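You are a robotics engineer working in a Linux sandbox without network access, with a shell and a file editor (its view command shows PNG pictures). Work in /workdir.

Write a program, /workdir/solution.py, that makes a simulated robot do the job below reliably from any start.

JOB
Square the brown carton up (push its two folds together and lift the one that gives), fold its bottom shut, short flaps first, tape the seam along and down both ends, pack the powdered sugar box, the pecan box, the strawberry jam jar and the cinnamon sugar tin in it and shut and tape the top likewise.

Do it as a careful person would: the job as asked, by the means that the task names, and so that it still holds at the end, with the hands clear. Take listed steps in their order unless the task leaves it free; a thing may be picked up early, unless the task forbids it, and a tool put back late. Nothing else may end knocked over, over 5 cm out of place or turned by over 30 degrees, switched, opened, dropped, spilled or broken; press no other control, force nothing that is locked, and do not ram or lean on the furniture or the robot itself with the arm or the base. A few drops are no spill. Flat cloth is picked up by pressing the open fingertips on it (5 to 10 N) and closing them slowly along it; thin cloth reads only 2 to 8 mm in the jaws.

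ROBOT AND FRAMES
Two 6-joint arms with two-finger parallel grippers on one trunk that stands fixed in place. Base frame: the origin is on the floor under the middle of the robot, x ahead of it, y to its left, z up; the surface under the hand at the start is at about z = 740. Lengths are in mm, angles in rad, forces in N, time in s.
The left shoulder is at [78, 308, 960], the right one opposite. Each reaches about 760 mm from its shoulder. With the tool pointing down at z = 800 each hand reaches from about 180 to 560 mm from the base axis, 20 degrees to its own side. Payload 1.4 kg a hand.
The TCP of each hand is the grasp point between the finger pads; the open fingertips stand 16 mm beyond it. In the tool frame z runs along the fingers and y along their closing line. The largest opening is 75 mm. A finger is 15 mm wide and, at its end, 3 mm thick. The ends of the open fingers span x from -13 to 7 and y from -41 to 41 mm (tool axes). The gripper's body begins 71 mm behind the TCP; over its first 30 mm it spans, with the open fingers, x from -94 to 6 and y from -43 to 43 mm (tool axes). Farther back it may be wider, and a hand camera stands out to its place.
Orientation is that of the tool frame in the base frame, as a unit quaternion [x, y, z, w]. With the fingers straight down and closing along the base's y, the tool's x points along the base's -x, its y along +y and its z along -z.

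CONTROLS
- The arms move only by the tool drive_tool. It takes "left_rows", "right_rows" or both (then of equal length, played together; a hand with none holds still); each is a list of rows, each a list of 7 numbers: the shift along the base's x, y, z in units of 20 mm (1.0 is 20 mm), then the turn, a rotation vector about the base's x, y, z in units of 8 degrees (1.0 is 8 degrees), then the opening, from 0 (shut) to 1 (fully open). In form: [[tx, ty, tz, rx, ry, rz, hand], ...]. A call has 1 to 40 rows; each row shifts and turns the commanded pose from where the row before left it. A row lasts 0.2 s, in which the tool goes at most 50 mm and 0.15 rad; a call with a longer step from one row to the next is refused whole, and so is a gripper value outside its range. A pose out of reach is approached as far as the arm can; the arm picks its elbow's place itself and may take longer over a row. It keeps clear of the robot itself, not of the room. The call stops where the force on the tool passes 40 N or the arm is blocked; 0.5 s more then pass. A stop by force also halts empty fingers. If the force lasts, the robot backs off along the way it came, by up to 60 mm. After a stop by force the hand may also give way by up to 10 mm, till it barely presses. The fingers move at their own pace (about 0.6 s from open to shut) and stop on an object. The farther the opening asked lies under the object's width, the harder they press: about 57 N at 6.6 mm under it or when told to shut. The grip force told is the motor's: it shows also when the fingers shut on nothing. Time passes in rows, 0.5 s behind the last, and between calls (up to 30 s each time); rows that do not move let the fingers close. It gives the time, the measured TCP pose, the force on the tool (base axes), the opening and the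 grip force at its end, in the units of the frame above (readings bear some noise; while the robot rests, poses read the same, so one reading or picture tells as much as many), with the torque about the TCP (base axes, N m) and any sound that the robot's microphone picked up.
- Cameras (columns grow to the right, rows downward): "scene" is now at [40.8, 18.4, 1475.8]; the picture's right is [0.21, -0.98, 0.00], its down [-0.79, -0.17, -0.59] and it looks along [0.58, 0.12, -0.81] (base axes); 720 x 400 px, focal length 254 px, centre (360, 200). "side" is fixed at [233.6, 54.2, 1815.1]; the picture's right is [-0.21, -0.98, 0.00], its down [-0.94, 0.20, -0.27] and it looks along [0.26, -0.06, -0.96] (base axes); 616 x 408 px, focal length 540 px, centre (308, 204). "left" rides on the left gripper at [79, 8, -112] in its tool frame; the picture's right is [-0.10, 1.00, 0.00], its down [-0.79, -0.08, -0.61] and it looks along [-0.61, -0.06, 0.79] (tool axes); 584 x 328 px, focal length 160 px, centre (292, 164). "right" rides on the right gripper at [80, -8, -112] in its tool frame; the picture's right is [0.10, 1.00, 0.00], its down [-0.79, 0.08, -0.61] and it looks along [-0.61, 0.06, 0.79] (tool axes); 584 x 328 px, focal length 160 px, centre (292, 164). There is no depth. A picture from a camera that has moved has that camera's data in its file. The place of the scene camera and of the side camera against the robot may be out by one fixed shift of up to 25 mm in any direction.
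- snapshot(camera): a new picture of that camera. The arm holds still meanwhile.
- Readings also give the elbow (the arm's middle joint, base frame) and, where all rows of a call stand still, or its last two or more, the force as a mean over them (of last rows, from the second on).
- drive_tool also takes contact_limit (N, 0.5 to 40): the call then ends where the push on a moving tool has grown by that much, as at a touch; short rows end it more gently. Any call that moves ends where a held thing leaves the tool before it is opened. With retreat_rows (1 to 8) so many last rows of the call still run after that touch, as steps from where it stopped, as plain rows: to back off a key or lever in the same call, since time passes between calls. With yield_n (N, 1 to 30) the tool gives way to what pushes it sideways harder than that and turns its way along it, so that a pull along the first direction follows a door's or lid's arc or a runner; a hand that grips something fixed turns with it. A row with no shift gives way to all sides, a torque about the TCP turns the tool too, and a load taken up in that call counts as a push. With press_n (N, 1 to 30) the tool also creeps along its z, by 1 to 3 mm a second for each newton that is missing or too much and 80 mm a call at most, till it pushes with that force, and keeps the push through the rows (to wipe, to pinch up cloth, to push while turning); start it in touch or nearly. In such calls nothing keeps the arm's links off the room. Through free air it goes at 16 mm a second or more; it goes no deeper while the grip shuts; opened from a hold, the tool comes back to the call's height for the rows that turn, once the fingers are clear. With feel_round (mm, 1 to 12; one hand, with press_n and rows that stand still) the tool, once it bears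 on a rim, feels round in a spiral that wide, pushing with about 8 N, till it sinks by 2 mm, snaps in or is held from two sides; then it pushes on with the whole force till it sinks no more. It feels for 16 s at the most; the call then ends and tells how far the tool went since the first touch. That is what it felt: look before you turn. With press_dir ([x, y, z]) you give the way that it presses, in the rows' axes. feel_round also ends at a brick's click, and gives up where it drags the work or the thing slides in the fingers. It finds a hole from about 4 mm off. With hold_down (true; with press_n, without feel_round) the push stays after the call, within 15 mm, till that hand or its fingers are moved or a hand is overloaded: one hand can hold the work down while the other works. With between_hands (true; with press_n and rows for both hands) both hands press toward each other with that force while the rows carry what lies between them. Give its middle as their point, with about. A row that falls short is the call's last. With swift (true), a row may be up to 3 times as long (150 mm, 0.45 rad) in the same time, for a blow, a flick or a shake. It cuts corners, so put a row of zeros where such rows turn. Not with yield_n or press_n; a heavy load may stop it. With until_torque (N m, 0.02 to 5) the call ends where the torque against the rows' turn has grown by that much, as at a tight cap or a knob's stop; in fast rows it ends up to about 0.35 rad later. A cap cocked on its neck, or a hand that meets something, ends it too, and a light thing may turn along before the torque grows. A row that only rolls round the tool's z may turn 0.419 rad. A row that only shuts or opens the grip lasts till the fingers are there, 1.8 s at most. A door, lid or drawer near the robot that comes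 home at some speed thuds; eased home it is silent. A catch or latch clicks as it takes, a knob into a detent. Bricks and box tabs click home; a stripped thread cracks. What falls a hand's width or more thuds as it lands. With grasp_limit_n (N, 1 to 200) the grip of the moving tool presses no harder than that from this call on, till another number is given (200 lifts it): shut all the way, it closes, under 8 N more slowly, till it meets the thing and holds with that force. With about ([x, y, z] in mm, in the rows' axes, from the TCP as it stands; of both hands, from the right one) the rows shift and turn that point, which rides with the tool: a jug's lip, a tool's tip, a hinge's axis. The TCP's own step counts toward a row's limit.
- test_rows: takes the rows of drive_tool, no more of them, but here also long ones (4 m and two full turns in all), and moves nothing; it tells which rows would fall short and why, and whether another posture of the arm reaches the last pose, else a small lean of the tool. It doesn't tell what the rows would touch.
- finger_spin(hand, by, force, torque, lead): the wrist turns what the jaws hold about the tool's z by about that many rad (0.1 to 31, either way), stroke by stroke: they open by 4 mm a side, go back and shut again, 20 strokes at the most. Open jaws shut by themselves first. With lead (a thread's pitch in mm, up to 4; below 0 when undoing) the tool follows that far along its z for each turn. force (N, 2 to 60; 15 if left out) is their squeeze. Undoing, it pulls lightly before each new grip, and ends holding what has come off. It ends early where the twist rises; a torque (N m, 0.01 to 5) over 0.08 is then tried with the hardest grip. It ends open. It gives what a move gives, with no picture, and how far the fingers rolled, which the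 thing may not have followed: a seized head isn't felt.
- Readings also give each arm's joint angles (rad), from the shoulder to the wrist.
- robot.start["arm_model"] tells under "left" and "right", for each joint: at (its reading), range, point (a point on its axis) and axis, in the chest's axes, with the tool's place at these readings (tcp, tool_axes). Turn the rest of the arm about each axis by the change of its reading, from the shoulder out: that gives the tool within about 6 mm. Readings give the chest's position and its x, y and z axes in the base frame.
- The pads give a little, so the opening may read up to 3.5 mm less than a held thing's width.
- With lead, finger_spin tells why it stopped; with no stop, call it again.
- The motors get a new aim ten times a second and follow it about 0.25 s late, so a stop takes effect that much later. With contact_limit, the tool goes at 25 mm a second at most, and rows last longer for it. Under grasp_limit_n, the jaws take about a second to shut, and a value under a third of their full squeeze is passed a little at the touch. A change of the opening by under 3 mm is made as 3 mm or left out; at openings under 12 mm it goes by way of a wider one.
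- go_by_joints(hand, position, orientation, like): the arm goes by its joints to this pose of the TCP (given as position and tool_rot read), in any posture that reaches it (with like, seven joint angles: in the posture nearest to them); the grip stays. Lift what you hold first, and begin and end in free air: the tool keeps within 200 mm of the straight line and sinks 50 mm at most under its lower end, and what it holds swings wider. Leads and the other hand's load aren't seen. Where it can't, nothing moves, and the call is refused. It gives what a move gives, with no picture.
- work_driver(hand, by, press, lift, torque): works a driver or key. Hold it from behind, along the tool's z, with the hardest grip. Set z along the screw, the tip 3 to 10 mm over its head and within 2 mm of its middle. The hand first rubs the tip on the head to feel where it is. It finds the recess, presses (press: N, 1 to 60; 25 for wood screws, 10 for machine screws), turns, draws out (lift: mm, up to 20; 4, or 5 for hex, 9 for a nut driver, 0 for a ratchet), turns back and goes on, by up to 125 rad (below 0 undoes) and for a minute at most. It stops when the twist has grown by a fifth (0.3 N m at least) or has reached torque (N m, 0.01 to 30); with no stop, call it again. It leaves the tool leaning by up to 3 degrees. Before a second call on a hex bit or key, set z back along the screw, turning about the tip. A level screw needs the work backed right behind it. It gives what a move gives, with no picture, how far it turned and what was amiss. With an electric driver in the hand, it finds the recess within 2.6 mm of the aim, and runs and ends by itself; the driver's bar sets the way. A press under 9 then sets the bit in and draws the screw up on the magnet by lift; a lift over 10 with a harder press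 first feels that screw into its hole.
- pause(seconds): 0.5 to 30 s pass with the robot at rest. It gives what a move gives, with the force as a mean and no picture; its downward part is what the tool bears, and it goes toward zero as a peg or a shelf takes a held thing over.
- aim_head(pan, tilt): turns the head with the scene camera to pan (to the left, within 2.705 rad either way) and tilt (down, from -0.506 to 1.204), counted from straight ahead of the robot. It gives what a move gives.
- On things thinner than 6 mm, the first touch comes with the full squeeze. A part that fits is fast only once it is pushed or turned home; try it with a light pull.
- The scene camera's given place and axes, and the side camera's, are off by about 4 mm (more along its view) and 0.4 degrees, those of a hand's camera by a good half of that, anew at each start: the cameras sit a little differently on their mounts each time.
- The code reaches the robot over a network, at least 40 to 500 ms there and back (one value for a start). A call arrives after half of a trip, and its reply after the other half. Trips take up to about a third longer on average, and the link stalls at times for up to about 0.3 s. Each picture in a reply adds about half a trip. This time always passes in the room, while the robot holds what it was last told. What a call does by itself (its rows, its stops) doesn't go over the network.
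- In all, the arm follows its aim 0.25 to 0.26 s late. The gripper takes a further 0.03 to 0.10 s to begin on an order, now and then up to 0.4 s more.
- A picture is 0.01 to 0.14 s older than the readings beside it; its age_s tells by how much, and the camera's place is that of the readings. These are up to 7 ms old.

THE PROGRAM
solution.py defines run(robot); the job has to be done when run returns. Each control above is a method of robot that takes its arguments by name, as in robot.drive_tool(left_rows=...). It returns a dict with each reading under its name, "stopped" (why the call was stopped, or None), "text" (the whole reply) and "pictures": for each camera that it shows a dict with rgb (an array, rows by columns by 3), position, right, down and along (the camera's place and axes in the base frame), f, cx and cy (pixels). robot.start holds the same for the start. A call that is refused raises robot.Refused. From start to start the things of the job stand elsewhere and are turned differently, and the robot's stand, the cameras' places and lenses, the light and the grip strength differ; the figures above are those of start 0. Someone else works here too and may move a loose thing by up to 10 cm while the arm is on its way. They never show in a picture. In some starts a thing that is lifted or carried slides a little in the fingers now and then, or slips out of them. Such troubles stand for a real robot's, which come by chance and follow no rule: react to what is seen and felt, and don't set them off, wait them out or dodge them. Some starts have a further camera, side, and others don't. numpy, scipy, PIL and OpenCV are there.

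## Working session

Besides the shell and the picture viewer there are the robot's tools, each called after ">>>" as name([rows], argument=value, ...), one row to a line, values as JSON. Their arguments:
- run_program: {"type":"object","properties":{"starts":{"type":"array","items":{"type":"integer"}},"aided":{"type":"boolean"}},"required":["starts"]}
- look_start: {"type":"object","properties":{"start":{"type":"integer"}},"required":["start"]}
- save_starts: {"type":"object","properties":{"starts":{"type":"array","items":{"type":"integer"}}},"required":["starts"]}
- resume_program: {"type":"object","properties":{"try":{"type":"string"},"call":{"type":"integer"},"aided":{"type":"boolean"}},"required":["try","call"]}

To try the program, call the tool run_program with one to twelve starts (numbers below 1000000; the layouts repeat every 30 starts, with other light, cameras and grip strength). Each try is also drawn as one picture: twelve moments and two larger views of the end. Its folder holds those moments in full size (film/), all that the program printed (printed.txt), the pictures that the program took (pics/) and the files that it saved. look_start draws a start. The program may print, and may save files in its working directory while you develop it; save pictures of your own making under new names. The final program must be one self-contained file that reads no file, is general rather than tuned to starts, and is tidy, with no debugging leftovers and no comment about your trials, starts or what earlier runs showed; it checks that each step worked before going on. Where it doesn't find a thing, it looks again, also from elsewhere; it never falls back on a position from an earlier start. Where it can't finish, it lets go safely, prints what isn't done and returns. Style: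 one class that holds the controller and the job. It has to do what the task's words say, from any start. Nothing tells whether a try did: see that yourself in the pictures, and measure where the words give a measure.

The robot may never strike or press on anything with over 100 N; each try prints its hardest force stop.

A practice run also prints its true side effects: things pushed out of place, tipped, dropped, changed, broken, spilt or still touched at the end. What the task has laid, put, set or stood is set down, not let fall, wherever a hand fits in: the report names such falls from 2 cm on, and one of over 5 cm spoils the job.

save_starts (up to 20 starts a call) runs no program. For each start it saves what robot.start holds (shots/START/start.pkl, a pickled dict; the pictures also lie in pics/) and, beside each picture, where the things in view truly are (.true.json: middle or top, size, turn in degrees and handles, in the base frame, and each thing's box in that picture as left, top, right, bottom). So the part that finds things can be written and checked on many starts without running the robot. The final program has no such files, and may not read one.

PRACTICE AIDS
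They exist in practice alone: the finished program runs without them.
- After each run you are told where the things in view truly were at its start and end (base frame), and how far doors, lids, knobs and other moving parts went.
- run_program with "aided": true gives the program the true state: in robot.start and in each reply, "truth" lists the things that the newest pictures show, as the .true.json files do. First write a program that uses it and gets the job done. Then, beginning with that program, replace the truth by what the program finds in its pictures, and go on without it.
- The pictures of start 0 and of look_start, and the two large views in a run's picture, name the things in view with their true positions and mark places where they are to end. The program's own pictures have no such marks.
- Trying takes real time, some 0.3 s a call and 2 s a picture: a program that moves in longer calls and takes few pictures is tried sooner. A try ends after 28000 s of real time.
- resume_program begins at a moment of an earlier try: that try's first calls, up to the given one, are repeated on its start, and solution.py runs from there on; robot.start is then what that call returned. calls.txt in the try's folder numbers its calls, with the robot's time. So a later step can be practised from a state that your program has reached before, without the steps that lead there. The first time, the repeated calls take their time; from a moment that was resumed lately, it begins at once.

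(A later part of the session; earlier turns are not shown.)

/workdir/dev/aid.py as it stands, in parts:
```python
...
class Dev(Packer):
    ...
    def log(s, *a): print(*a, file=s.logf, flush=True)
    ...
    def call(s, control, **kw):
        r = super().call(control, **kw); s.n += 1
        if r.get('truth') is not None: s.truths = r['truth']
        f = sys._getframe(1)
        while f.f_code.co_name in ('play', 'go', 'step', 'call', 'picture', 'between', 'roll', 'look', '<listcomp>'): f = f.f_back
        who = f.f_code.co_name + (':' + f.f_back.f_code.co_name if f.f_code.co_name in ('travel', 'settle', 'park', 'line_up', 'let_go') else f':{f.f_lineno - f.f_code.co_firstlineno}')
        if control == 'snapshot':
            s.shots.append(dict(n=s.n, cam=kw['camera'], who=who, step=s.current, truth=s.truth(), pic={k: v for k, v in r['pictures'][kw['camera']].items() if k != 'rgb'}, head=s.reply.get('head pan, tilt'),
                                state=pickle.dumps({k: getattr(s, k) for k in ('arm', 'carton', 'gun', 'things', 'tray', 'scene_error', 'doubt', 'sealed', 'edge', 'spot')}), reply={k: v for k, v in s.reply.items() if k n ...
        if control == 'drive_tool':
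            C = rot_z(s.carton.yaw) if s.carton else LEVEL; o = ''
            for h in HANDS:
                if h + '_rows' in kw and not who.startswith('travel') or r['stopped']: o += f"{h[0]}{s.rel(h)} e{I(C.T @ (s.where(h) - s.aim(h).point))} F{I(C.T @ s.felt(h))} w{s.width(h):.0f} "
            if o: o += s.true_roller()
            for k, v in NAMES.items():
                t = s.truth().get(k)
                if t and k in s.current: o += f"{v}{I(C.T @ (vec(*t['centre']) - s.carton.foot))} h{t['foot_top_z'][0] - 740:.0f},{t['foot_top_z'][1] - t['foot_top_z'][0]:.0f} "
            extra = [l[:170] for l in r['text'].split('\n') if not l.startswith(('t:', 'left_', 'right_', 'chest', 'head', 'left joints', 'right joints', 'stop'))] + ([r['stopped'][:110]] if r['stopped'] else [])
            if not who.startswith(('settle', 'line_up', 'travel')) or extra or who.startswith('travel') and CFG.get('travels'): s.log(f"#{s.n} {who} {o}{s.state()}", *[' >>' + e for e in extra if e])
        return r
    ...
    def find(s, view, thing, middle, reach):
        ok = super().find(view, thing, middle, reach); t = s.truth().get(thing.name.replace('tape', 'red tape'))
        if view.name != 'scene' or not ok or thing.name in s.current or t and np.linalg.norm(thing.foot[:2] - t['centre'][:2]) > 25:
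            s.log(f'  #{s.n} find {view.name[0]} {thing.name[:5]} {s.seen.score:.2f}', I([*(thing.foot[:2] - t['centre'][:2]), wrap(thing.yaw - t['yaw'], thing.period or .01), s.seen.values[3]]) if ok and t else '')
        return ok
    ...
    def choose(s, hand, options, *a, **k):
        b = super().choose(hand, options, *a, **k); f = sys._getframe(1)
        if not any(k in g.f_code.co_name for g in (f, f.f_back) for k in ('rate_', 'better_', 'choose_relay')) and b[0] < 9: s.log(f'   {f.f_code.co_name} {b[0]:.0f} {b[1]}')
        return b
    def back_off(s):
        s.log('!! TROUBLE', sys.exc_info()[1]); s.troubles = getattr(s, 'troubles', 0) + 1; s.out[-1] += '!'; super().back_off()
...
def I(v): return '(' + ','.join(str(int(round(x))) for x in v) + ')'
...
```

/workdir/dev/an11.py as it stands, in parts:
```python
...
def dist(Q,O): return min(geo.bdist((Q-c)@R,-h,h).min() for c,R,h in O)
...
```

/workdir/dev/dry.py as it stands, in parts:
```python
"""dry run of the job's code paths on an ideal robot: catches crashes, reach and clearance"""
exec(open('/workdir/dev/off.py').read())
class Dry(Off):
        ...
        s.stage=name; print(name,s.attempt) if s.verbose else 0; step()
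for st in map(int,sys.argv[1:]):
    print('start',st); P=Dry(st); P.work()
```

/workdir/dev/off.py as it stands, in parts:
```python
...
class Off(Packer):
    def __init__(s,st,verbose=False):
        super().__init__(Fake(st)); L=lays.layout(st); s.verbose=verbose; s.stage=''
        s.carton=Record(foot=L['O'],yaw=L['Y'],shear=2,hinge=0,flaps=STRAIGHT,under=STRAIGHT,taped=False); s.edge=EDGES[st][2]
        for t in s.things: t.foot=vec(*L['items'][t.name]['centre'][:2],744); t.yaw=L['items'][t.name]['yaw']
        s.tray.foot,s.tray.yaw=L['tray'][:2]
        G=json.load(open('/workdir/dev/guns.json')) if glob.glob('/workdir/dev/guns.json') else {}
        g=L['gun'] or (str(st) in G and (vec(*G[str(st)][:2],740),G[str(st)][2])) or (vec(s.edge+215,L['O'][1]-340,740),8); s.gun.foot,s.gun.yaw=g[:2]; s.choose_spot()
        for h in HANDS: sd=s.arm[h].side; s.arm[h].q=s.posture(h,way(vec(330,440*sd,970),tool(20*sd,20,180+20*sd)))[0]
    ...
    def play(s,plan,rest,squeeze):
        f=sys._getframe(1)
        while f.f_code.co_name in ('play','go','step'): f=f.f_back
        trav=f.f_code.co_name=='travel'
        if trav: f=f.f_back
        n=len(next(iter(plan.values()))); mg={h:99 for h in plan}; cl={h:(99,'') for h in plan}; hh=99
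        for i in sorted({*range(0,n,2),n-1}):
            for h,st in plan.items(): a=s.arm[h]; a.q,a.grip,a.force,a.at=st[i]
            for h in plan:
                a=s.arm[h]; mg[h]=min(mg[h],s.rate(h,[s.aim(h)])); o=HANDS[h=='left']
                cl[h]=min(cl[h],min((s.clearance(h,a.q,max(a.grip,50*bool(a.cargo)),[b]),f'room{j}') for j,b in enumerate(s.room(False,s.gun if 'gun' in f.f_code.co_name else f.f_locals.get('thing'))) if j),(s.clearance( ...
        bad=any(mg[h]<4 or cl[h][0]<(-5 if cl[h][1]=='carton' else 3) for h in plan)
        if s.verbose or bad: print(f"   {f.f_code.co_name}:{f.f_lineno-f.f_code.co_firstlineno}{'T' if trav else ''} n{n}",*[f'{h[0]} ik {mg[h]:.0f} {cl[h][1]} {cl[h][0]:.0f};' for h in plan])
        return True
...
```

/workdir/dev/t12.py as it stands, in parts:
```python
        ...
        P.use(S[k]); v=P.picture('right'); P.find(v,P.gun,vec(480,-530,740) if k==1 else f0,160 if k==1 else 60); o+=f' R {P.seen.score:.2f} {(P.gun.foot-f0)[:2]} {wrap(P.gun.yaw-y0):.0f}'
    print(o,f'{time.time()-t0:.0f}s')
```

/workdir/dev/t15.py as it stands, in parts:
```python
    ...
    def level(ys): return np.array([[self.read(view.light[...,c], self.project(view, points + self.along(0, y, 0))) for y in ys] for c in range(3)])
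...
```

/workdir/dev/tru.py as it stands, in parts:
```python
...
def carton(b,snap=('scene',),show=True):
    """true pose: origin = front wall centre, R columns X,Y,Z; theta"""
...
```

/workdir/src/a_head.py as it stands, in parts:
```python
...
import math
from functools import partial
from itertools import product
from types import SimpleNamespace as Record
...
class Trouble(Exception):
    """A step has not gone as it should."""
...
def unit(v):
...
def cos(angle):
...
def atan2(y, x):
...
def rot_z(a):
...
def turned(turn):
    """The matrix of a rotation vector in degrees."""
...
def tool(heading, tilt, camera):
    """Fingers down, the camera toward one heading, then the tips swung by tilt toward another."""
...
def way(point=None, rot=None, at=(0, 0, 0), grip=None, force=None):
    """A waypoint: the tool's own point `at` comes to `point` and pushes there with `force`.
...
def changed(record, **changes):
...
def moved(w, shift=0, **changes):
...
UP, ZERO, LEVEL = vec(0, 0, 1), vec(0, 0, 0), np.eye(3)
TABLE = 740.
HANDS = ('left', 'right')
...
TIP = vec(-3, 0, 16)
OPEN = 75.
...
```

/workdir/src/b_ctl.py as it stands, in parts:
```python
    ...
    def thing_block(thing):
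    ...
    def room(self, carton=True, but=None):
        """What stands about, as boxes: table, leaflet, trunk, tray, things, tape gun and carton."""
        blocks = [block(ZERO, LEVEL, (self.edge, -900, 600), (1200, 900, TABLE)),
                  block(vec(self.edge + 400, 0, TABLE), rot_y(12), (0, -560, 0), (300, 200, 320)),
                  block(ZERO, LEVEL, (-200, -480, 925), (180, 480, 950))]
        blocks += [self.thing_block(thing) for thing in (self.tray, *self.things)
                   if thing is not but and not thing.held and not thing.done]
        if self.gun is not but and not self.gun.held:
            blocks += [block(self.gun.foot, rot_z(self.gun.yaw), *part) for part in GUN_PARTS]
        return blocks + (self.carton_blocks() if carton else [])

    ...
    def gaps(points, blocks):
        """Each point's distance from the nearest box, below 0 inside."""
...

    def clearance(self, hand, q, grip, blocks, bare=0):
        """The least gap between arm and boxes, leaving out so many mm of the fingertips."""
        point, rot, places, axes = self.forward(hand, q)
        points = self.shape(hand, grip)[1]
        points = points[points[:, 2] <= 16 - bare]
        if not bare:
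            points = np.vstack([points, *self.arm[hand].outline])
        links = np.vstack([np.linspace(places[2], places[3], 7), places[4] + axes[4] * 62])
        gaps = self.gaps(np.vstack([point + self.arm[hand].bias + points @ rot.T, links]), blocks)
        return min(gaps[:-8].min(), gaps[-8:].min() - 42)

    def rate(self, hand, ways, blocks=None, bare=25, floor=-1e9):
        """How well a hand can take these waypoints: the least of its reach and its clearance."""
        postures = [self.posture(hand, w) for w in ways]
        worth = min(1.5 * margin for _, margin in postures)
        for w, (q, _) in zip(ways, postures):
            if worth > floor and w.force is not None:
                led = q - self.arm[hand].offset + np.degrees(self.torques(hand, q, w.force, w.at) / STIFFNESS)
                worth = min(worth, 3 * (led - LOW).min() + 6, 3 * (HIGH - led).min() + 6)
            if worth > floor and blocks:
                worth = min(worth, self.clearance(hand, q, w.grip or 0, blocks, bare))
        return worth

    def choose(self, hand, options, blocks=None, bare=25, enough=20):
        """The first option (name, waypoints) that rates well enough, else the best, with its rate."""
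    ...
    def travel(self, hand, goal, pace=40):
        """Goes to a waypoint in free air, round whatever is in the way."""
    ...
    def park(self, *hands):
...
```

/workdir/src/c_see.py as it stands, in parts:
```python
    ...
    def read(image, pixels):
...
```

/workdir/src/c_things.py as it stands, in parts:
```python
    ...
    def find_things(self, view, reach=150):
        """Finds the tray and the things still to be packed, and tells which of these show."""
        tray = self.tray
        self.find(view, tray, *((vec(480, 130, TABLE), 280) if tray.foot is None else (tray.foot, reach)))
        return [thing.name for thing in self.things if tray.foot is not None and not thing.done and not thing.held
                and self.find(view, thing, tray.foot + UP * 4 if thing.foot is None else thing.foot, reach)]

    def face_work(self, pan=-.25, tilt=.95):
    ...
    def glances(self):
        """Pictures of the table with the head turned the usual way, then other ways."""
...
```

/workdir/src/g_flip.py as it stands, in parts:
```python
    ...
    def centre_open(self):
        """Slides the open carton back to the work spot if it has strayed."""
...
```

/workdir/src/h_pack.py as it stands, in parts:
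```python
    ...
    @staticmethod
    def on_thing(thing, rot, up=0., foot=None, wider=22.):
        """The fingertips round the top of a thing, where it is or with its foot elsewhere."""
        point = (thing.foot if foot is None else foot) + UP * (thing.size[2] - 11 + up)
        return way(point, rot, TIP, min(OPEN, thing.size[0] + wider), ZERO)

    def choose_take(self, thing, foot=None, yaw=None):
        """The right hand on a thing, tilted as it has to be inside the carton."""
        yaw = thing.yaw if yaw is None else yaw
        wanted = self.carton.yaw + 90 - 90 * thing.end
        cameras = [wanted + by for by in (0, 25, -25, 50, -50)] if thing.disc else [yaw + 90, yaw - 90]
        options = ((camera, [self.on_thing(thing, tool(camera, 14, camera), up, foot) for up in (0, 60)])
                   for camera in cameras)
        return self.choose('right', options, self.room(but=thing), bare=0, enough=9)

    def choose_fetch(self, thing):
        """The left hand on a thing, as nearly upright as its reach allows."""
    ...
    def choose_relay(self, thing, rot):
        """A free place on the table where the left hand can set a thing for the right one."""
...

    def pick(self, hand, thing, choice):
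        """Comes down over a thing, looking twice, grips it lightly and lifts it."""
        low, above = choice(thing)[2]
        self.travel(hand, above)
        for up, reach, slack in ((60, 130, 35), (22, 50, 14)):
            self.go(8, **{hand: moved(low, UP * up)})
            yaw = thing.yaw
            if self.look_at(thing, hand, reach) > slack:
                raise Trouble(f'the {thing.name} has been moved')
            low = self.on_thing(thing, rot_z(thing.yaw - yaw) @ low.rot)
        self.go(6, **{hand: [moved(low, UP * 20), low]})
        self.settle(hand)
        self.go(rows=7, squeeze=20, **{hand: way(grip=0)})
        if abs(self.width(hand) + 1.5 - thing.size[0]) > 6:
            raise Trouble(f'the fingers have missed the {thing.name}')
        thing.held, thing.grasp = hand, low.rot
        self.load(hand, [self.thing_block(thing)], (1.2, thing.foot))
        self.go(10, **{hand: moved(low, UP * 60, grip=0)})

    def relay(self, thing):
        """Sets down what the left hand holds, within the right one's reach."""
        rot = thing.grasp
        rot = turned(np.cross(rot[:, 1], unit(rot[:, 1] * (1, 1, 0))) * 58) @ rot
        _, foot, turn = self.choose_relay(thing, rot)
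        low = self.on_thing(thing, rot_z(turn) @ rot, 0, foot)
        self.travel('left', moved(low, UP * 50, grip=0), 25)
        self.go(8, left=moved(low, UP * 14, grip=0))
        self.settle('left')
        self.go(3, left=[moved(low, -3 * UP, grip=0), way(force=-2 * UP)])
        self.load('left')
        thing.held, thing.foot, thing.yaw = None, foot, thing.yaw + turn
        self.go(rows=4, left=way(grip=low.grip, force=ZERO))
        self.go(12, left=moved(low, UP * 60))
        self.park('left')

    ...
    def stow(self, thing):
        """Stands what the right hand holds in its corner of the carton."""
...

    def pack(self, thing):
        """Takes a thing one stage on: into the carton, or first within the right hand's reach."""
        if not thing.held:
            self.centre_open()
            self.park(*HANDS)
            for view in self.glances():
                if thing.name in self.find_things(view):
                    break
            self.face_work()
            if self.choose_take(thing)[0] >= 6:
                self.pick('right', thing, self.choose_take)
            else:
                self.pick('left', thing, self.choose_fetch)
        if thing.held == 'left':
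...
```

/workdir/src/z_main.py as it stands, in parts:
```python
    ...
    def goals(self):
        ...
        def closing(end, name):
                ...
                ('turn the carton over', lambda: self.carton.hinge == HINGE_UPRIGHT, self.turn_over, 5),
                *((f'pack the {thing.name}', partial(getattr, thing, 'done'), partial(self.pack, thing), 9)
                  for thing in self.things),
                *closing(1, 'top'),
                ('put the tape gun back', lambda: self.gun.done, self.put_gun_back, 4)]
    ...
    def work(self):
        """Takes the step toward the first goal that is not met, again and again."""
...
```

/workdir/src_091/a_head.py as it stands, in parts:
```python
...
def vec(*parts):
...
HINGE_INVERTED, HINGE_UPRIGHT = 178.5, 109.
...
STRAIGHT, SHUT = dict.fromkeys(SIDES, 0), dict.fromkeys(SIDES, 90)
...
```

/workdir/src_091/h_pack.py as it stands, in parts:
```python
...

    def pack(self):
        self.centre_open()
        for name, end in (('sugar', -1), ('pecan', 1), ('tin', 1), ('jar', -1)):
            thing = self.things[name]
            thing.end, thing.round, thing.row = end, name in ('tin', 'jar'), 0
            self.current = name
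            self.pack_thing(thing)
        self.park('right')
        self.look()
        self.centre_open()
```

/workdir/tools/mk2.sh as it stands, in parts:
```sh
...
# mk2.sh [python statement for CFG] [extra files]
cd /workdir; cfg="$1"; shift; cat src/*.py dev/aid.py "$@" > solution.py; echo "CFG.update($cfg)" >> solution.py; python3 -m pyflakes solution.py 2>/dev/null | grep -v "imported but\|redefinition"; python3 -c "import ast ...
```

```bash
cd /workdir && python3 - <<'E'
def sub(f,a,b,n=1):
    s=open(f).read(); assert s.count(a)>=1,(f,a); open(f,'w').write(s.replace(a,b) if n==0 else s.replace(a,b,n))
sub('src/b_ctl.py','gaps[-8:].min() - 42)','(gaps[-8:] - (42, 40, 37, 33, 29, 25, 22, 36)).min())')
sub('src/b_ctl.py','(180, 480, 950)','(176, 480, 950)')
sub('dev/off.py',"cl[h][0]<(-5 if cl[h][1]=='carton' else 3)","cl[h][0]<(-9 if cl[h][1]=='carton' else 2)")
sub('dev/off.py',"""if s.verbose or bad: print(f"   {f.f_code.co_name}:{f.f_lineno-f.f_code.co_firstlineno}{'T' if trav else ''} n{n}",*[f'{h[0]} ik {mg[h]:.0f} {cl[h][1]} {cl[h][0]:.0f};' for h in plan])""",
"""while f.f_code.co_name in ('line_up','between','roll','park','let_go'): f=f.f_back
        if s.verbose: print(f"   {f.f_code.co_name}:{f.f_lineno-f.f_code.co_firstlineno}{'T' if trav else ''} n{n}",*[f'{h[0]} ik {mg[h]:.0f} {cl[h][1]} {cl[h][0]:.0f};' for h in plan])
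        elif bad:
            for h in plan:
                for what,v,lim in (('ik',mg[h],4),(cl[h][1],cl[h][0],-9 if cl[h][1]=='carton' else 2)):
                    k=f"{f.f_code.co_name}{'T' if trav else ''}{'^' if s.sealed else ''}.{h[0]}.{what}"
                    if v<lim: s.worst[k]=min(s.worst.get(k,99),v)""")
sub('dev/off.py',"s.stage=''","s.stage=''; s.worst={}")
sub('dev/dry.py',"    print('start',st); P=Dry(st); P.work()","""    P=Dry(st,len(sys.argv)==2); P.names=[]
    import io,contextlib; buf=io.StringIO()
    try:
        with contextlib.redirect_stdout(sys.stdout if P.verbose else buf): P.work()
    except Exception as e: print('EXC',repr(e)[:60],end=' ')
    print(st,'' if 'is packed' in buf.getvalue() else buf.getvalue()[:40],' '.join(f'{k}={v:.0f}' for k,v in P.worst.items()),flush=True)""")
E
(python3 dev/dry.py $(seq 0 2 29) > /tmp/d0 2>&1 &); python3 dev/dry.py $(seq 1 2 29) > /tmp/d1 2>&1; sleep 25; cat /tmp/d0 /tmp/d1
```

```text
0 Not done: pack the pecan box; pack the s take_endsT^.l.room2=-4 take_ends^.l.room2=-6 turn_over^.l.room2=-5 leave_ends^.l.room2=-3
2  skim.l.room4=2 stand_upT.l.room2=-4 stand_up.l.room2=-4 take_endsT^.l.room2=-4 take_ends^.l.room2=-6 turn_over^.l.room2=-5 leave_ends^.l.room2=-3 roll_longT^.l.room2=0 roll_long^.l.room2=0
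EXC TypeError('must be real number, not NoneType') 4  skim.l.ik=-1 carry.l.ik=-0 bend_over.l.ik=0 take_endsT^.l.room2=-4 take_ends^.l.room2=-6 turn_over^.l.room2=-5 leave_ends^.l.room2=-3
6  take_endsT^.l.room2=-4 take_ends^.l.room2=-6 turn_over^.l.room2=-5 leave_ends^.l.room2=-3 pick^.l.room3=0 roll_longT^.l.room2=-0 roll_long^.l.room2=-0
8  take_endsT^.l.room2=-4 take_ends^.l.room2=-6 turn_over^.l.room2=-5 leave_ends^.l.room2=-3 roll_longT^.l.room2=-0 roll_long^.l.room2=-0
10  bend_over.l.ik=-6 square_upT.l.ik=-1 take_endsT^.l.room2=-4 take_ends^.l.room2=-6 take_ends^.r.room9=-2 turn_over^.l.room2=-5 leave_ends^.l.room2=-3 roll_longT^.l.room2=-0 roll_long^.l.room2=-0
12  skim.l.room6=-0 carry.l.room6=2 bend_over.l.room6=2 take_endsT^.l.room2=-4 take_ends^.l.room2=-6 turn_over^.l.room2=-5 leave_ends^.l.room2=-3 roll_longT^.l.room2=0 roll_long^.l.room2=0
14  take_endsT^.l.room2=-4 take_ends^.l.room2=-6 take_ends^.r.room9=-2 turn_over^.l.room2=-5 leave_ends^.l.room2=-3 relayT^.l.ik=1 relay^.l.ik=1 roll_longT^.l.room2=-0 roll_long^.l.room2=-0
16 Not done: pack the powdered sugar box; p take_endsT^.l.room2=-4 take_ends^.l.room2=-6 take_ends^.r.room9=-2 turn_over^.l.room2=-5 leave_ends^.l.room2=-3
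EXC TypeError('must be real number, not NoneType') 18  skim.l.room6=-1 carry.l.room6=1 bend_over.l.room6=1 take_endsT^.l.room2=-4 take_ends^.l.room2=-6 turn_over^.l.room2=-5 leave_ends^.l.room2=-3
EXC TypeError('must be real number, not NoneType') 20  bring_to_spotT.r.room2=1 bring_to_spot.r.room2=1 take_endsT^.l.room2=-4 take_ends^.l.room2=-6 turn_over^.l.room2=-6 leave_ends^.l.room2=-3
22  take_endsT^.l.room2=-4 take_ends^.l.room2=-6 turn_over^.l.room2=-5 leave_ends^.l.room2=-3 relayT^.l.ik=2 relay^.l.ik=2 pickT^.r.ik=2 roll_longT^.l.room2=-0 roll_long^.l.room2=-0
EXC TypeError('must be real number, not NoneType') 24  push_foldsT.r.ik=-6 push_folds.r.ik=-6 skim.r.ik=3 skim.r.room8=-9 carry.r.room8=-8 bring_to_spotT.r.room2=-4 bring_to_spot.r.room2=-4 take_endsT^.l.room2=-4 take_ends^.l.room2=-6 turn_over^.l.room2=-7 leave_ends^.l.room2=-3
26 Not done: pack the strawberry jam jar; p take_endsT^.l.room2=-4 take_ends^.l.room2=-6 turn_over^.l.room2=-5 leave_ends^.l.room2=-3
28 Not done: pack the strawberry jam jar; p take_endsT^.l.room2=-4 take_ends^.l.room2=-6 turn_over^.l.room2=-5 leave_ends^.l.room2=-3
1  take_endsT^.l.room2=-4 take_ends^.l.room2=-6 turn_over^.l.room2=-5 leave_ends^.l.room2=-3 roll_longT^.l.room2=-0 roll_long^.l.room2=-0
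3  take_endsT^.l.room2=-4 take_ends^.l.room2=-6 turn_over^.l.room2=-5 leave_ends^.l.room2=-3 roll_longT^.l.room2=-0 roll_long^.l.room2=-0
5 Not done: pack the pecan box; pack the s take_endsT^.l.room2=-4 take_ends^.l.room2=-6 turn_over^.l.room2=-5 leave_ends^.l.room2=-3
7  skim.l.room6=1 take_endsT^.l.room2=-4 take_ends^.l.room2=-6 turn_over^.l.room2=-5 leave_ends^.l.room2=-3 roll_longT^.l.room2=-0 roll_long^.l.room2=-0
9 Not done: pack the pecan box; pack the s skim.l.ik=1 carry.l.ik=1 bend_over.l.ik=2 bring_to_spotT.r.room2=-4 bring_to_spot.r.room2=-4 take_endsT^.l.room2=-4 take_ends^.l.room2=-6 turn_over^.l.room2=-7 leave_ends^.l.room2=-3
11  take_endsT^.l.room2=-4 take_ends^.l.room2=-6 turn_over^.l.room2=-5 leave_ends^.l.room2=-3 relayT^.l.ik=3 relay^.l.ik=3 roll_longT^.l.room2=-0 roll_long^.l.room2=-0
13  take_endsT^.l.room2=-4 take_ends^.l.room2=-6 take_ends^.r.room9=-2 turn_over^.l.room2=-5 leave_ends^.l.room2=-3 roll_longT^.l.room2=-0 roll_long^.l.room2=-0
15  skim.l.room6=-2 stand_upT.l.room2=-0 stand_up.l.room2=-0 take_endsT^.l.room2=-4 take_ends^.l.room2=-6 turn_over^.l.room2=-5 leave_ends^.l.room2=-3 roll_longT^.l.room2=-0 roll_long^.l.room2=-0
17  take_endsT^.l.room2=-4 take_ends^.l.room2=-6 turn_over^.l.room2=-5 leave_ends^.l.room2=-3 roll_longT^.l.room2=-0 roll_long^.l.room2=-0
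19  take_endsT^.l.room2=-4 take_ends^.l.room2=-6 turn_over^.l.room2=-5 leave_ends^.l.room2=-3 roll_longT^.l.room2=-0 roll_long^.l.room2=-0
21  take_endsT^.l.room2=-4 take_ends^.l.room2=-6 take_ends^.r.room9=-2 turn_over^.l.room2=-5 leave_ends^.l.room2=-3 relayT^.l.ik=0 relay^.l.ik=0 roll_longT^.l.room2=-0 roll_long^.l.room2=-0
EXC TypeError('must be real number, not NoneType') 23  skim.l.room6=1 bring_to_spotT.r.room2=-4 bring_to_spot.r.room2=-4 take_endsT^.l.room2=-4 take_ends^.l.room2=-6 turn_over^.l.room2=-7 leave_ends^.l.room2=-3
25  take_endsT^.l.room2=-4 take_ends^.l.room2=-6 turn_over^.l.room2=-5 leave_ends^.l.room2=-3 roll_longT^.l.room2=-0 roll_long^.l.room2=-0
27 Not done: pack the strawberry jam jar; p take_endsT^.l.room2=-4 take_ends^.l.room2=-6 turn_over^.l.room2=-5 leave_ends^.l.room2=-3 relayT^.l.ik=1 relay^.l.ik=1 pickT^.r.ik=4 stowT^.r.ik=0
29  take_endsT^.l.room2=-4 take_ends^.l.room2=-6 turn_over^.l.room2=-5 leave_ends^.l.room2=-3 roll_longT^.l.room2=-0 roll_long^.l.room2=-0
```

```bash
cd /workdir && cat > dev/s10.py <<'E'
"""relay feasibility"""
exec(open('/workdir/dev/dry.py').read().split('for st in')[0])
for st in map(int,sys.argv[1:]):
    P=Dry(st); P.sealed=1; P.carton=changed(P.carton,foot=P.spot.foot,yaw=P.spot.yaw,shear=90,hinge=HINGE_UPRIGHT,under=SHUT); o=f'{st} edge {P.edge:.0f} tray {P.tray.foot[:2]} spot {P.spot.foot[1]:.0f}:'
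    P.gun.foot=vec(500,-600,740); t0=time.time()
    for t in P.things:
        w=P.choose_take(t)[0]
        if w>=6: o+=f' {t.name[:3]} direct {w:.0f};'
        else:
            f=P.choose_fetch(t); rot=f[2][0].rot; rot = turned(np.cross(rot[:, 1], unit(rot[:, 1] * (1, 1, 0))) * 58) @ rot; r=P.choose_relay(t,rot); o+=f' {t.name[:3]} fetch {f[0]:.0f} tilt {math.degrees(math.acos(-rot[2,2])):.0f} relay {max(-99,r[0]):.0f} {r[1][:2] if r[1] is not None else None};'
        t.done=True
    print(o,f'{time.time()-t0:.0f}s',flush=True)
E
python3 dev/s10.py 0 4 5 9 16 18 20 23 24 26 27 28
```

```text
0 edge 284 tray [556. 105.] spot -225: pow fetch 15 tilt 22 relay 21 [364. -10.]; pec fetch 15 tilt 0 relay 12 [364. -10.]; str fetch 12 tilt 30 relay 15 [364. -10.]; cin fetch 19 tilt 22 relay 25 [364. -10.]; 0s
4 edge 287 tray [482.  50.] spot -225: pow fetch 17 tilt 12 relay -99 None; pec fetch 11 tilt 22 relay -99 None; str fetch 27 tilt 0 relay -99 None; cin fetch 14 tilt 12 relay -99 None; 0s
5 edge 281 tray [490. 172.] spot -225: pow fetch 11 tilt 12 relay 15 [361. -10.]; pec fetch 15 tilt 0 relay 14 [361.  15.]; str fetch 18 tilt 0 relay 13 [361. -10.]; cin fetch 23 tilt 0 relay 19 [361. -10.]; 0s
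9 edge 282 tray [460.  15.] spot -265: pow fetch 19 tilt 0 relay 5 [ 337. -110.]; pec fetch 13 tilt 12 relay -2 [ 337. -110.]; str fetch 14 tilt 0 relay -37 [ 337. -110.]; cin fetch 16 tilt 22 relay 9 [ 337. -110.]; 0s
16 edge 231 tray [461. 263.] spot -225: pow fetch 14 tilt 0 relay 12 [361. -10.]; pec fetch 15 tilt 0 relay 11 [361. -10.]; str fetch 27 tilt 0 relay 13 [361. -10.]; cin fetch 9 tilt 0 relay 15 [361. -10.]; 0s
18 edge 284 tray [444.  42.] spot -225: pow fetch 19 tilt 0 relay -99 None; pec fetch 15 tilt 0 relay -99 None; str direct 11; cin direct 21; 0s
20 edge 274 tray [399.  14.] spot -245: pow fetch 19 tilt 0 relay -99 None; pec fetch 15 tilt 0 relay -99 None; str direct 7; cin direct 21; 0s
23 edge 286 tray [434. -11.] spot -265: pow fetch 9 tilt 22 relay -99 None; pec fetch 13 tilt 12 relay -99 None; str direct 14; cin direct 21; 0s
24 edge 277 tray [420.  11.] spot -265: pow fetch 19 tilt 0 relay -99 None; pec fetch 10 tilt 0 relay -99 None; str direct 18; cin fetch 11 tilt 0 relay -99 None; 0s
26 edge 335 tray [522.  96.] spot -225: pow fetch 13 tilt 38 relay 19 [390. -10.]; pec fetch 13 tilt 12 relay 10 [390. -10.]; str fetch 13 tilt 12 relay 5 [390. -10.]; cin fetch 23 tilt 0 relay 23 [390. -10.]; 0s
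27 edge 333 tray [501. 121.] spot -225: pow fetch 19 tilt 0 relay 4 [388. -10.]; pec fetch 15 tilt 0 relay 4 [388. -10.]; str fetch 23 tilt 22 relay 6 [388. -10.]; cin fetch 19 tilt 22 relay 25 [388. -10.]; 0s
28 edge 237 tray [435.  29.] spot -225: pow fetch 15 tilt 22 relay 11 [292. -85.]; pec fetch 15 tilt 0 relay 8 [292. -85.]; str fetch 21 tilt 0 relay -20 [ 292. -110.]; cin direct 21; 0s
```

```bash
cd /workdir && python3 - <<'E'
def sub(f,a,b,n=1):
    s=open(f).read(); assert s.count(a)>=1,(f,a); open(f,'w').write(s.replace(a,b) if n==0 else s.replace(a,b,n))
def cut(f,a,b,new):
    s=open(f).read(); i=s.index(a); j=s.index(b,i) if b else len(s); open(f,'w').write(s[:i]+new+s[j:])
B,H,Z='src/b_ctl.py','src/h_pack.py','src/z_main.py'
sub(B,'def clearance(self, hand, q, grip, blocks, bare=0):','def clearance(self, hand, q, grip, blocks, bare=0, cargo=True):')
sub(B,'''        points = points[points[:, 2] <= 16 - bare]
        if not bare:
            points = np.vstack([points, *self.arm[hand].outline])
''','''        points = np.vstack([points[points[:, 2] <= 16 - bare], *self.arm[hand].outline * cargo])
''')
sub(B,'w.grip or 0, blocks, bare))','w.grip or 0, blocks, bare, False))')
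cut(H,'    def choose_take(','    def pick(','''    def choose_take(self, thing, blocks):
        """The right hand on a thing, tilted as it has to be inside the carton."""
        inward = atan2(*(self.arm['right'].base - thing.foot)[1::-1])
        cameras = [inward + by for by in (80, -80, 100, -100, 50, -50)] if thing.disc else [thing.yaw + 90, thing.yaw - 90]
        options = ((None, [self.on_thing(thing, tool(camera, 14, camera), up) for up in (0, 60)]) for camera in cameras)
        return self.choose('right', options, blocks, bare=0, enough=10)

    def relay_places(self, thing, blocks):
        """The thing as it would stand at free places on the table or the tray, with the right hand's rate there."""
        tray, places = self.thing_block(self.tray), []
        others = [part for part in blocks[1:] if not np.allclose(part[0], tray[0])]
        grid = product(np.arange(self.edge + 40, 480, 14), range(-130, 101, 14))
        for x, y in sorted(grid, key=lambda place: math.dist(place, (375, -20))):
            inside = np.abs((vec(x, y, 0) - tray[0]) @ tray[1])[:2].max() < 100
            for yaw in (0,) if thing.disc else range(0, 180, 20):
                there = changed(thing, foot=vec(x, y, TABLE + 4 * inside), yaw=yaw)
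                rim = there.foot + UP * 3 + thing.size * np.array([(a, b, 0) for a in (-.5, 0, .5) for b in (-.5, 0, .5)]) @ rot_z(yaw).T
                free = 90 - np.abs((rim - tray[0]) @ tray[1]).max() if inside else self.gaps(rim, [tray]).min() - 10
                if min(free, self.gaps(rim, others).min() - 12, rim[:, 0].min() - self.edge - 15) > 0:
                    places.append((self.choose_take(there, blocks)[0], there))
            if sum(worth >= 10 for worth, _ in places) > 40:
                break
        return sorted(places, key=lambda place: -min(10, place[0]))[:60]

    def choose_relay(self, thing, blocks):
        """The left hand's grasp of a thing, as upright as can be, and where it sets it for the right one."""
        outward = atan2(*(thing.foot - self.arm['left'].base)[1::-1])
        cameras = [outward + by for by in (180, 150, -150, 120, -120)] if thing.disc else [thing.yaw + 90, thing.yaw - 90]
        places, best = self.relay_places(thing, blocks), (-1e9, None, None)
        for tilt, square in ((0, 1), (12, 1), (22, 1), (12, 0), (30, 1), (38, 1), (22, 0), (30, 0)):
            for camera in cameras:
                rot = tool(camera + 180 * (cos(camera - outward) < 0) if square else outward, tilt, camera)
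                grasp = self.rate('left', [self.on_thing(thing, rot, up) for up in (0, 60)], blocks, 0, best[0])
                for (taken, there), half in product(places, range(0, 360, 40 if thing.disc else 180)):
                    if min(grasp, taken) > best[0] and best[0] < 10:
                        there = changed(there, yaw=there.yaw + half)
                        ways = [self.on_thing(there, self.set_down(rot, there.yaw - thing.yaw), up) for up in (0, 60)]
                        worth = min(grasp, taken, self.rate('left', ways, blocks, 0, best[0]))
                        best = max(best, (worth, rot, there), key=lambda option: option[0])
        return best

    @staticmethod
    def set_down(rot, turn):
        """A grasp's axes, turned, and tipped so that the thing, which the jaws have aligned, stands level."""
        return rot_z(turn) @ turned(np.cross(rot[:, 1], unit(rot[:, 1] * (1, 1, 0))) * 58) @ rot

    def choose_thing(self, things):
        """The first thing that can well be taken, the hand and its axes for it, and where the left one sets it."""
        best = (-1e9,)
        for thing in things:
            blocks = self.room(but=thing)
            worth, _, ways = self.choose_take(thing, blocks)
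            options = [(worth + 3, thing, 'right', ways[0].rot, None)]
            if worth < 5:
                worth, rot, there = self.choose_relay(thing, blocks)
                options.append((worth, thing, 'left', rot, there))
            best = max(best, *options, key=lambda option: option[0])
            if best[0] >= 8:
                break
        return best[1:]

''')
sub(H,'''    def on_thing(thing, rot, up=0., foot=None, wider=22.):
        """The fingertips round the top of a thing, where it is or with its foot elsewhere."""
        point = (thing.foot if foot is None else foot) + UP * (thing.size[2] - 11 + up)
        return way(point, rot, TIP, min(OPEN, thing.size[0] + wider), ZERO)
''','''    def on_thing(thing, rot, up=0.):
        """The open fingertips round the top of a thing, or so far over it."""
        return way(thing.foot + UP * (thing.size[2] - 11 + up), rot, TIP, min(OPEN, thing.size[0] + 22), ZERO)
''')
sub(H,'''    def pick(self, hand, thing, choice):''','''    def pick(self, thing, hand, rot):''')
sub(H,'''        low, above = choice(thing)[2]
        self.travel(hand, above)
''','''        low = self.on_thing(thing, rot)
        self.travel(hand, moved(low, UP * 60))
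''')
cut(H,'''        rot = thing.grasp''','''        self.travel('left', moved(low''','''        low = self.on_thing(thing.relay, self.set_down(thing.grasp, thing.relay.yaw - thing.yaw))
''')
sub(H,"thing.held, thing.foot, thing.yaw = None, foot, thing.yaw + turn","thing.held, thing.foot, thing.yaw = None, thing.relay.foot, thing.relay.yaw")
cut(H,'    def pack(self, thing):',None,'''    def pack(self):
        """Takes a thing one stage on: into the carton, or first within the right hand's reach."""
        thing = next((thing for thing in self.things if thing.held), None)
        if not thing:
            self.centre_open()
            self.park(*HANDS)
            things = next(filter(None, map(self.find_things, self.glances())), None)
            self.face_work()
            if not things:
                raise Trouble('a thing to be packed does not show')
            thing, hand, rot, there = self.choose_thing(things)
            thing.relay = there
            self.pick(thing, hand, rot)
        if thing.held == 'left':
            self.relay(thing)
        else:
            self.stow(thing)
''')
sub('src/c_things.py','return [thing.name for thing in self.things if tray','return [thing for thing in self.things if tray')
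cut(Z,"                *((f'pack the {thing.name}'","                *closing(1","""                ('pack the things', lambda: all(thing.done for thing in self.things), self.pack, 24),
""")
sub('src/a_head.py','from functools import partial\n','')
sub('dev/aid.py',"if t and k in s.current: o +=","if t and k == getattr(s, 'packing', '') and 'pack' in s.current: o +=")
sub('dev/aid.py',"or thing.name in s.current or","or")
sub('dev/aid.py',"for k in ('rate_', 'better_', 'choose_relay'))","for k in ('rate_', 'better_', 'relay_', 'choose_thing'))")
sub('dev/aid.py',"    def back_off(s):","""    def choose_thing(s, things):
        b = super().choose_thing(things); s.packing = b[0].name; s.log('   chosen', b[0].name, I(b[0].foot), b[1], b[3] and I(b[3].foot), 'of', len(things)); return b
    def back_off(s):""")
E
cat > dev/s10.py <<'E'
"""relay feasibility"""
exec(open('/workdir/dev/dry.py').read().split('for st in')[0])
for st in map(int,sys.argv[1:]):
    P=Dry(st); P.sealed=1; P.carton=changed(P.carton,foot=P.spot.foot,yaw=P.spot.yaw,shear=90,hinge=HINGE_UPRIGHT,under=SHUT); o=f'{st}:'
    P.gun.foot=vec(500,-600,740); t0=time.time()
    for k in range(12):
        T=[t for t in P.things if not t.done]
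        if not T: break
        t,hand,rot,there=P.choose_thing(T); B=P.room(but=t); w=P.rate(hand,[P.on_thing(t,rot,u) for u in (0,60)],B,0)
        if hand=='right': o+=f' {t.name[:3]} R{w:.0f};'; t.done=True
        else:
            w2=P.rate(hand,[P.on_thing(there,P.set_down(rot,there.yaw-t.yaw),u) for u in (0,60)],B,0); o+=f' L{w:.0f},{w2:.0f} t{math.degrees(math.acos(-rot[2,2])):.0f} {there.foot[0]:.0f},{there.foot[1]:.0f}'+'*'*int(there.foot[2]>741); t.foot,t.yaw=there.foot,there.yaw
    print(o,f'{time.time()-t0:.0f}s',flush=True)
E
(python3 dev/s10.py $(seq 0 2 29) > /tmp/d0 2>&1 &); python3 dev/s10.py $(seq 1 2 29) > /tmp/d1 2>&1; sleep 15; cat /tmp/d0 /tmp/d1
```

```text
0: L15,21 t22 380,-18 pow R11; L15,17 t0 380,-4 pec R11; L12,28 t30 380,-18 str R29; L19,25 t22 380,-18 cin R27; 0s
2: pow R17; L11,13 t22 351,-32 pec R14; str R24; L22,27 t0 351,-46 cin R23; 0s
4: L17,13 t12 341,-18 pow R13; L9,13 t38 327,-18 pec R15; L27,25 t0 341,-18 str R24; L14,21 t12 425,-4* cin R18; 1s
6: L15,18 t0 394,10 pow R23; L19,25 t12 380,-18 str R29; L13,24 t30 380,-18 cin R27; L0,4 t22 394,-4 pec R19; 2s
8: L16,15 t0 345,-32 pow R11; pec R6; L16,22 t22 373,-46 str R11; L18,18 t30 373,-46 cin R11; 0s
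10: L19,15 t0 372,-4 pow R13; L15,14 t0 372,-4 pec R14; L27,10 t0 372,-18 str R31; L23,16 t0 372,-18 cin R27; 0s
12: L13,12 t38 358,-18 pow R15; L11,11 t22 358,-18 pec R12; str R13; L13,11 t0 358,-18 cin R23; 0s
14: L19,15 t0 372,-4 pow R13; L15,14 t0 372,-4 pec R14; L26,21 t0 372,-18 str R31; L23,29 t0 372,-18 cin R27; 0s
16: L14,15 t0 369,-4 pow R14; L15,13 t0 369,-4 pec R15; L27,33 t0 369,-18 str R31; L13,11 t0 369,-18 cin R27; 0s
18: L11,11 t22 408,80* pec R11; L17,10 t12 408,80* pow R12; str R17; cin R21; 1s
20: L19,19 t0 440,52* pow R14; L15,11 t0 370,52* pec R13; str R18; cin R21; 0s
22: L11,11 t22 359,-32 pow R12; L14,14 t0 373,-4 pec R14; L21,19 t38 373,-18 str R31; L19,23 t22 373,-18 cin R27; 0s
24: L19,19 t0 359,-18* pow R17; L10,14 t0 373,-18* pec R12; str R16; L20,21 t12 373,-18* cin R21; 0s
26: L13,19 t38 389,-18 pow R23; L13,19 t12 375,-18 pec R13; L13,14 t12 389,-18 str R25; L23,27 t0 389,-18 cin R25; 1s
28: L15,12 t22 305,-60 pow R13; L15,14 t0 291,-18 pec R12; str R14; cin R21; 1s
1: L13,19 t12 370,-18 pec R15; L15,29 t22 370,-18 str R31; L10,29 t0 370,-18 cin R27; L4,10 t22 370,-4 pow R14; 2s
3: L19,11 t0 399,10 pow R23; L15,17 t0 399,10 pec R19; L19,16 t12 385,-18 str R27; L19,10 t12 385,-18 cin R27; 1s
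5: L11,20 t12 377,-18 pow R12; L15,16 t0 377,-4 pec R12; L18,13 t0 377,-18 str R31; L23,27 t0 377,-18 cin R27; 0s
7: L15,16 t0 407,10 pow R23; L15,15 t0 407,10 pec R19; L11,20 t0 393,-18 str R23; L23,12 t0 393,-18 cin R23; 1s
9: L19,19 t0 392,24* pow R17; L13,13 t12 406,-18* pec R13; L14,16 t0 406,-4* str R23; L16,19 t22 406,10* cin R20; 1s
11: L13,19 t38 371,-18 pow R13; L11,17 t22 371,-18 pec R15; L17,24 t12 371,-18 str R31; L13,15 t0 371,-18 cin R27; 0s
13: L19,16 t0 374,-4 pow R12; L15,14 t0 374,-4 pec R13; L27,11 t0 374,-18 str R31; L23,29 t0 374,-18 cin R27; 1s
15: L13,19 t38 391,-18 pow R21; L10,16 t30 377,-18 pec R13; L12,15 t12 391,-18 str R24; L14,16 t0 391,-18 cin R24; 1s
17: L15,21 t22 386,-18 pow R23; L11,17 t22 372,-18 pec R14; L9,23 t38 386,-18 cin R27; L-8,12 t38 386,-18 str R27; 1s
19: L19,14 t0 365,-4 pow R16; L15,16 t0 379,-4 pec R11; L14,13 t0 379,-18 str R30; L23,11 t0 379,-18 cin R27; 1s
21: L19,16 t0 374,-4 pow R12; pec R5; L27,30 t0 374,-18 str R25; cin R11; 0s
23: L9,8 t12 466,24* pec R10; L14,13 t30 466,-4* pow R12; str R19; cin R19; 0s
25: pow R6; pec R12; str R13; L23,21 t0 387,10* cin R21; 0s
27: L19,15 t0 401,10 pow R13; L15,11 t0 415,-4 pec R12; L23,22 t22 387,-18 str R26; L19,25 t22 387,-18 cin R26; 1s
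29: L19,10 t0 397,10 pow R23; L15,17 t0 397,10 pec R19; L23,33 t0 383,-18 str R28; L18,17 t12 383,-18 cin R27; 1s
```

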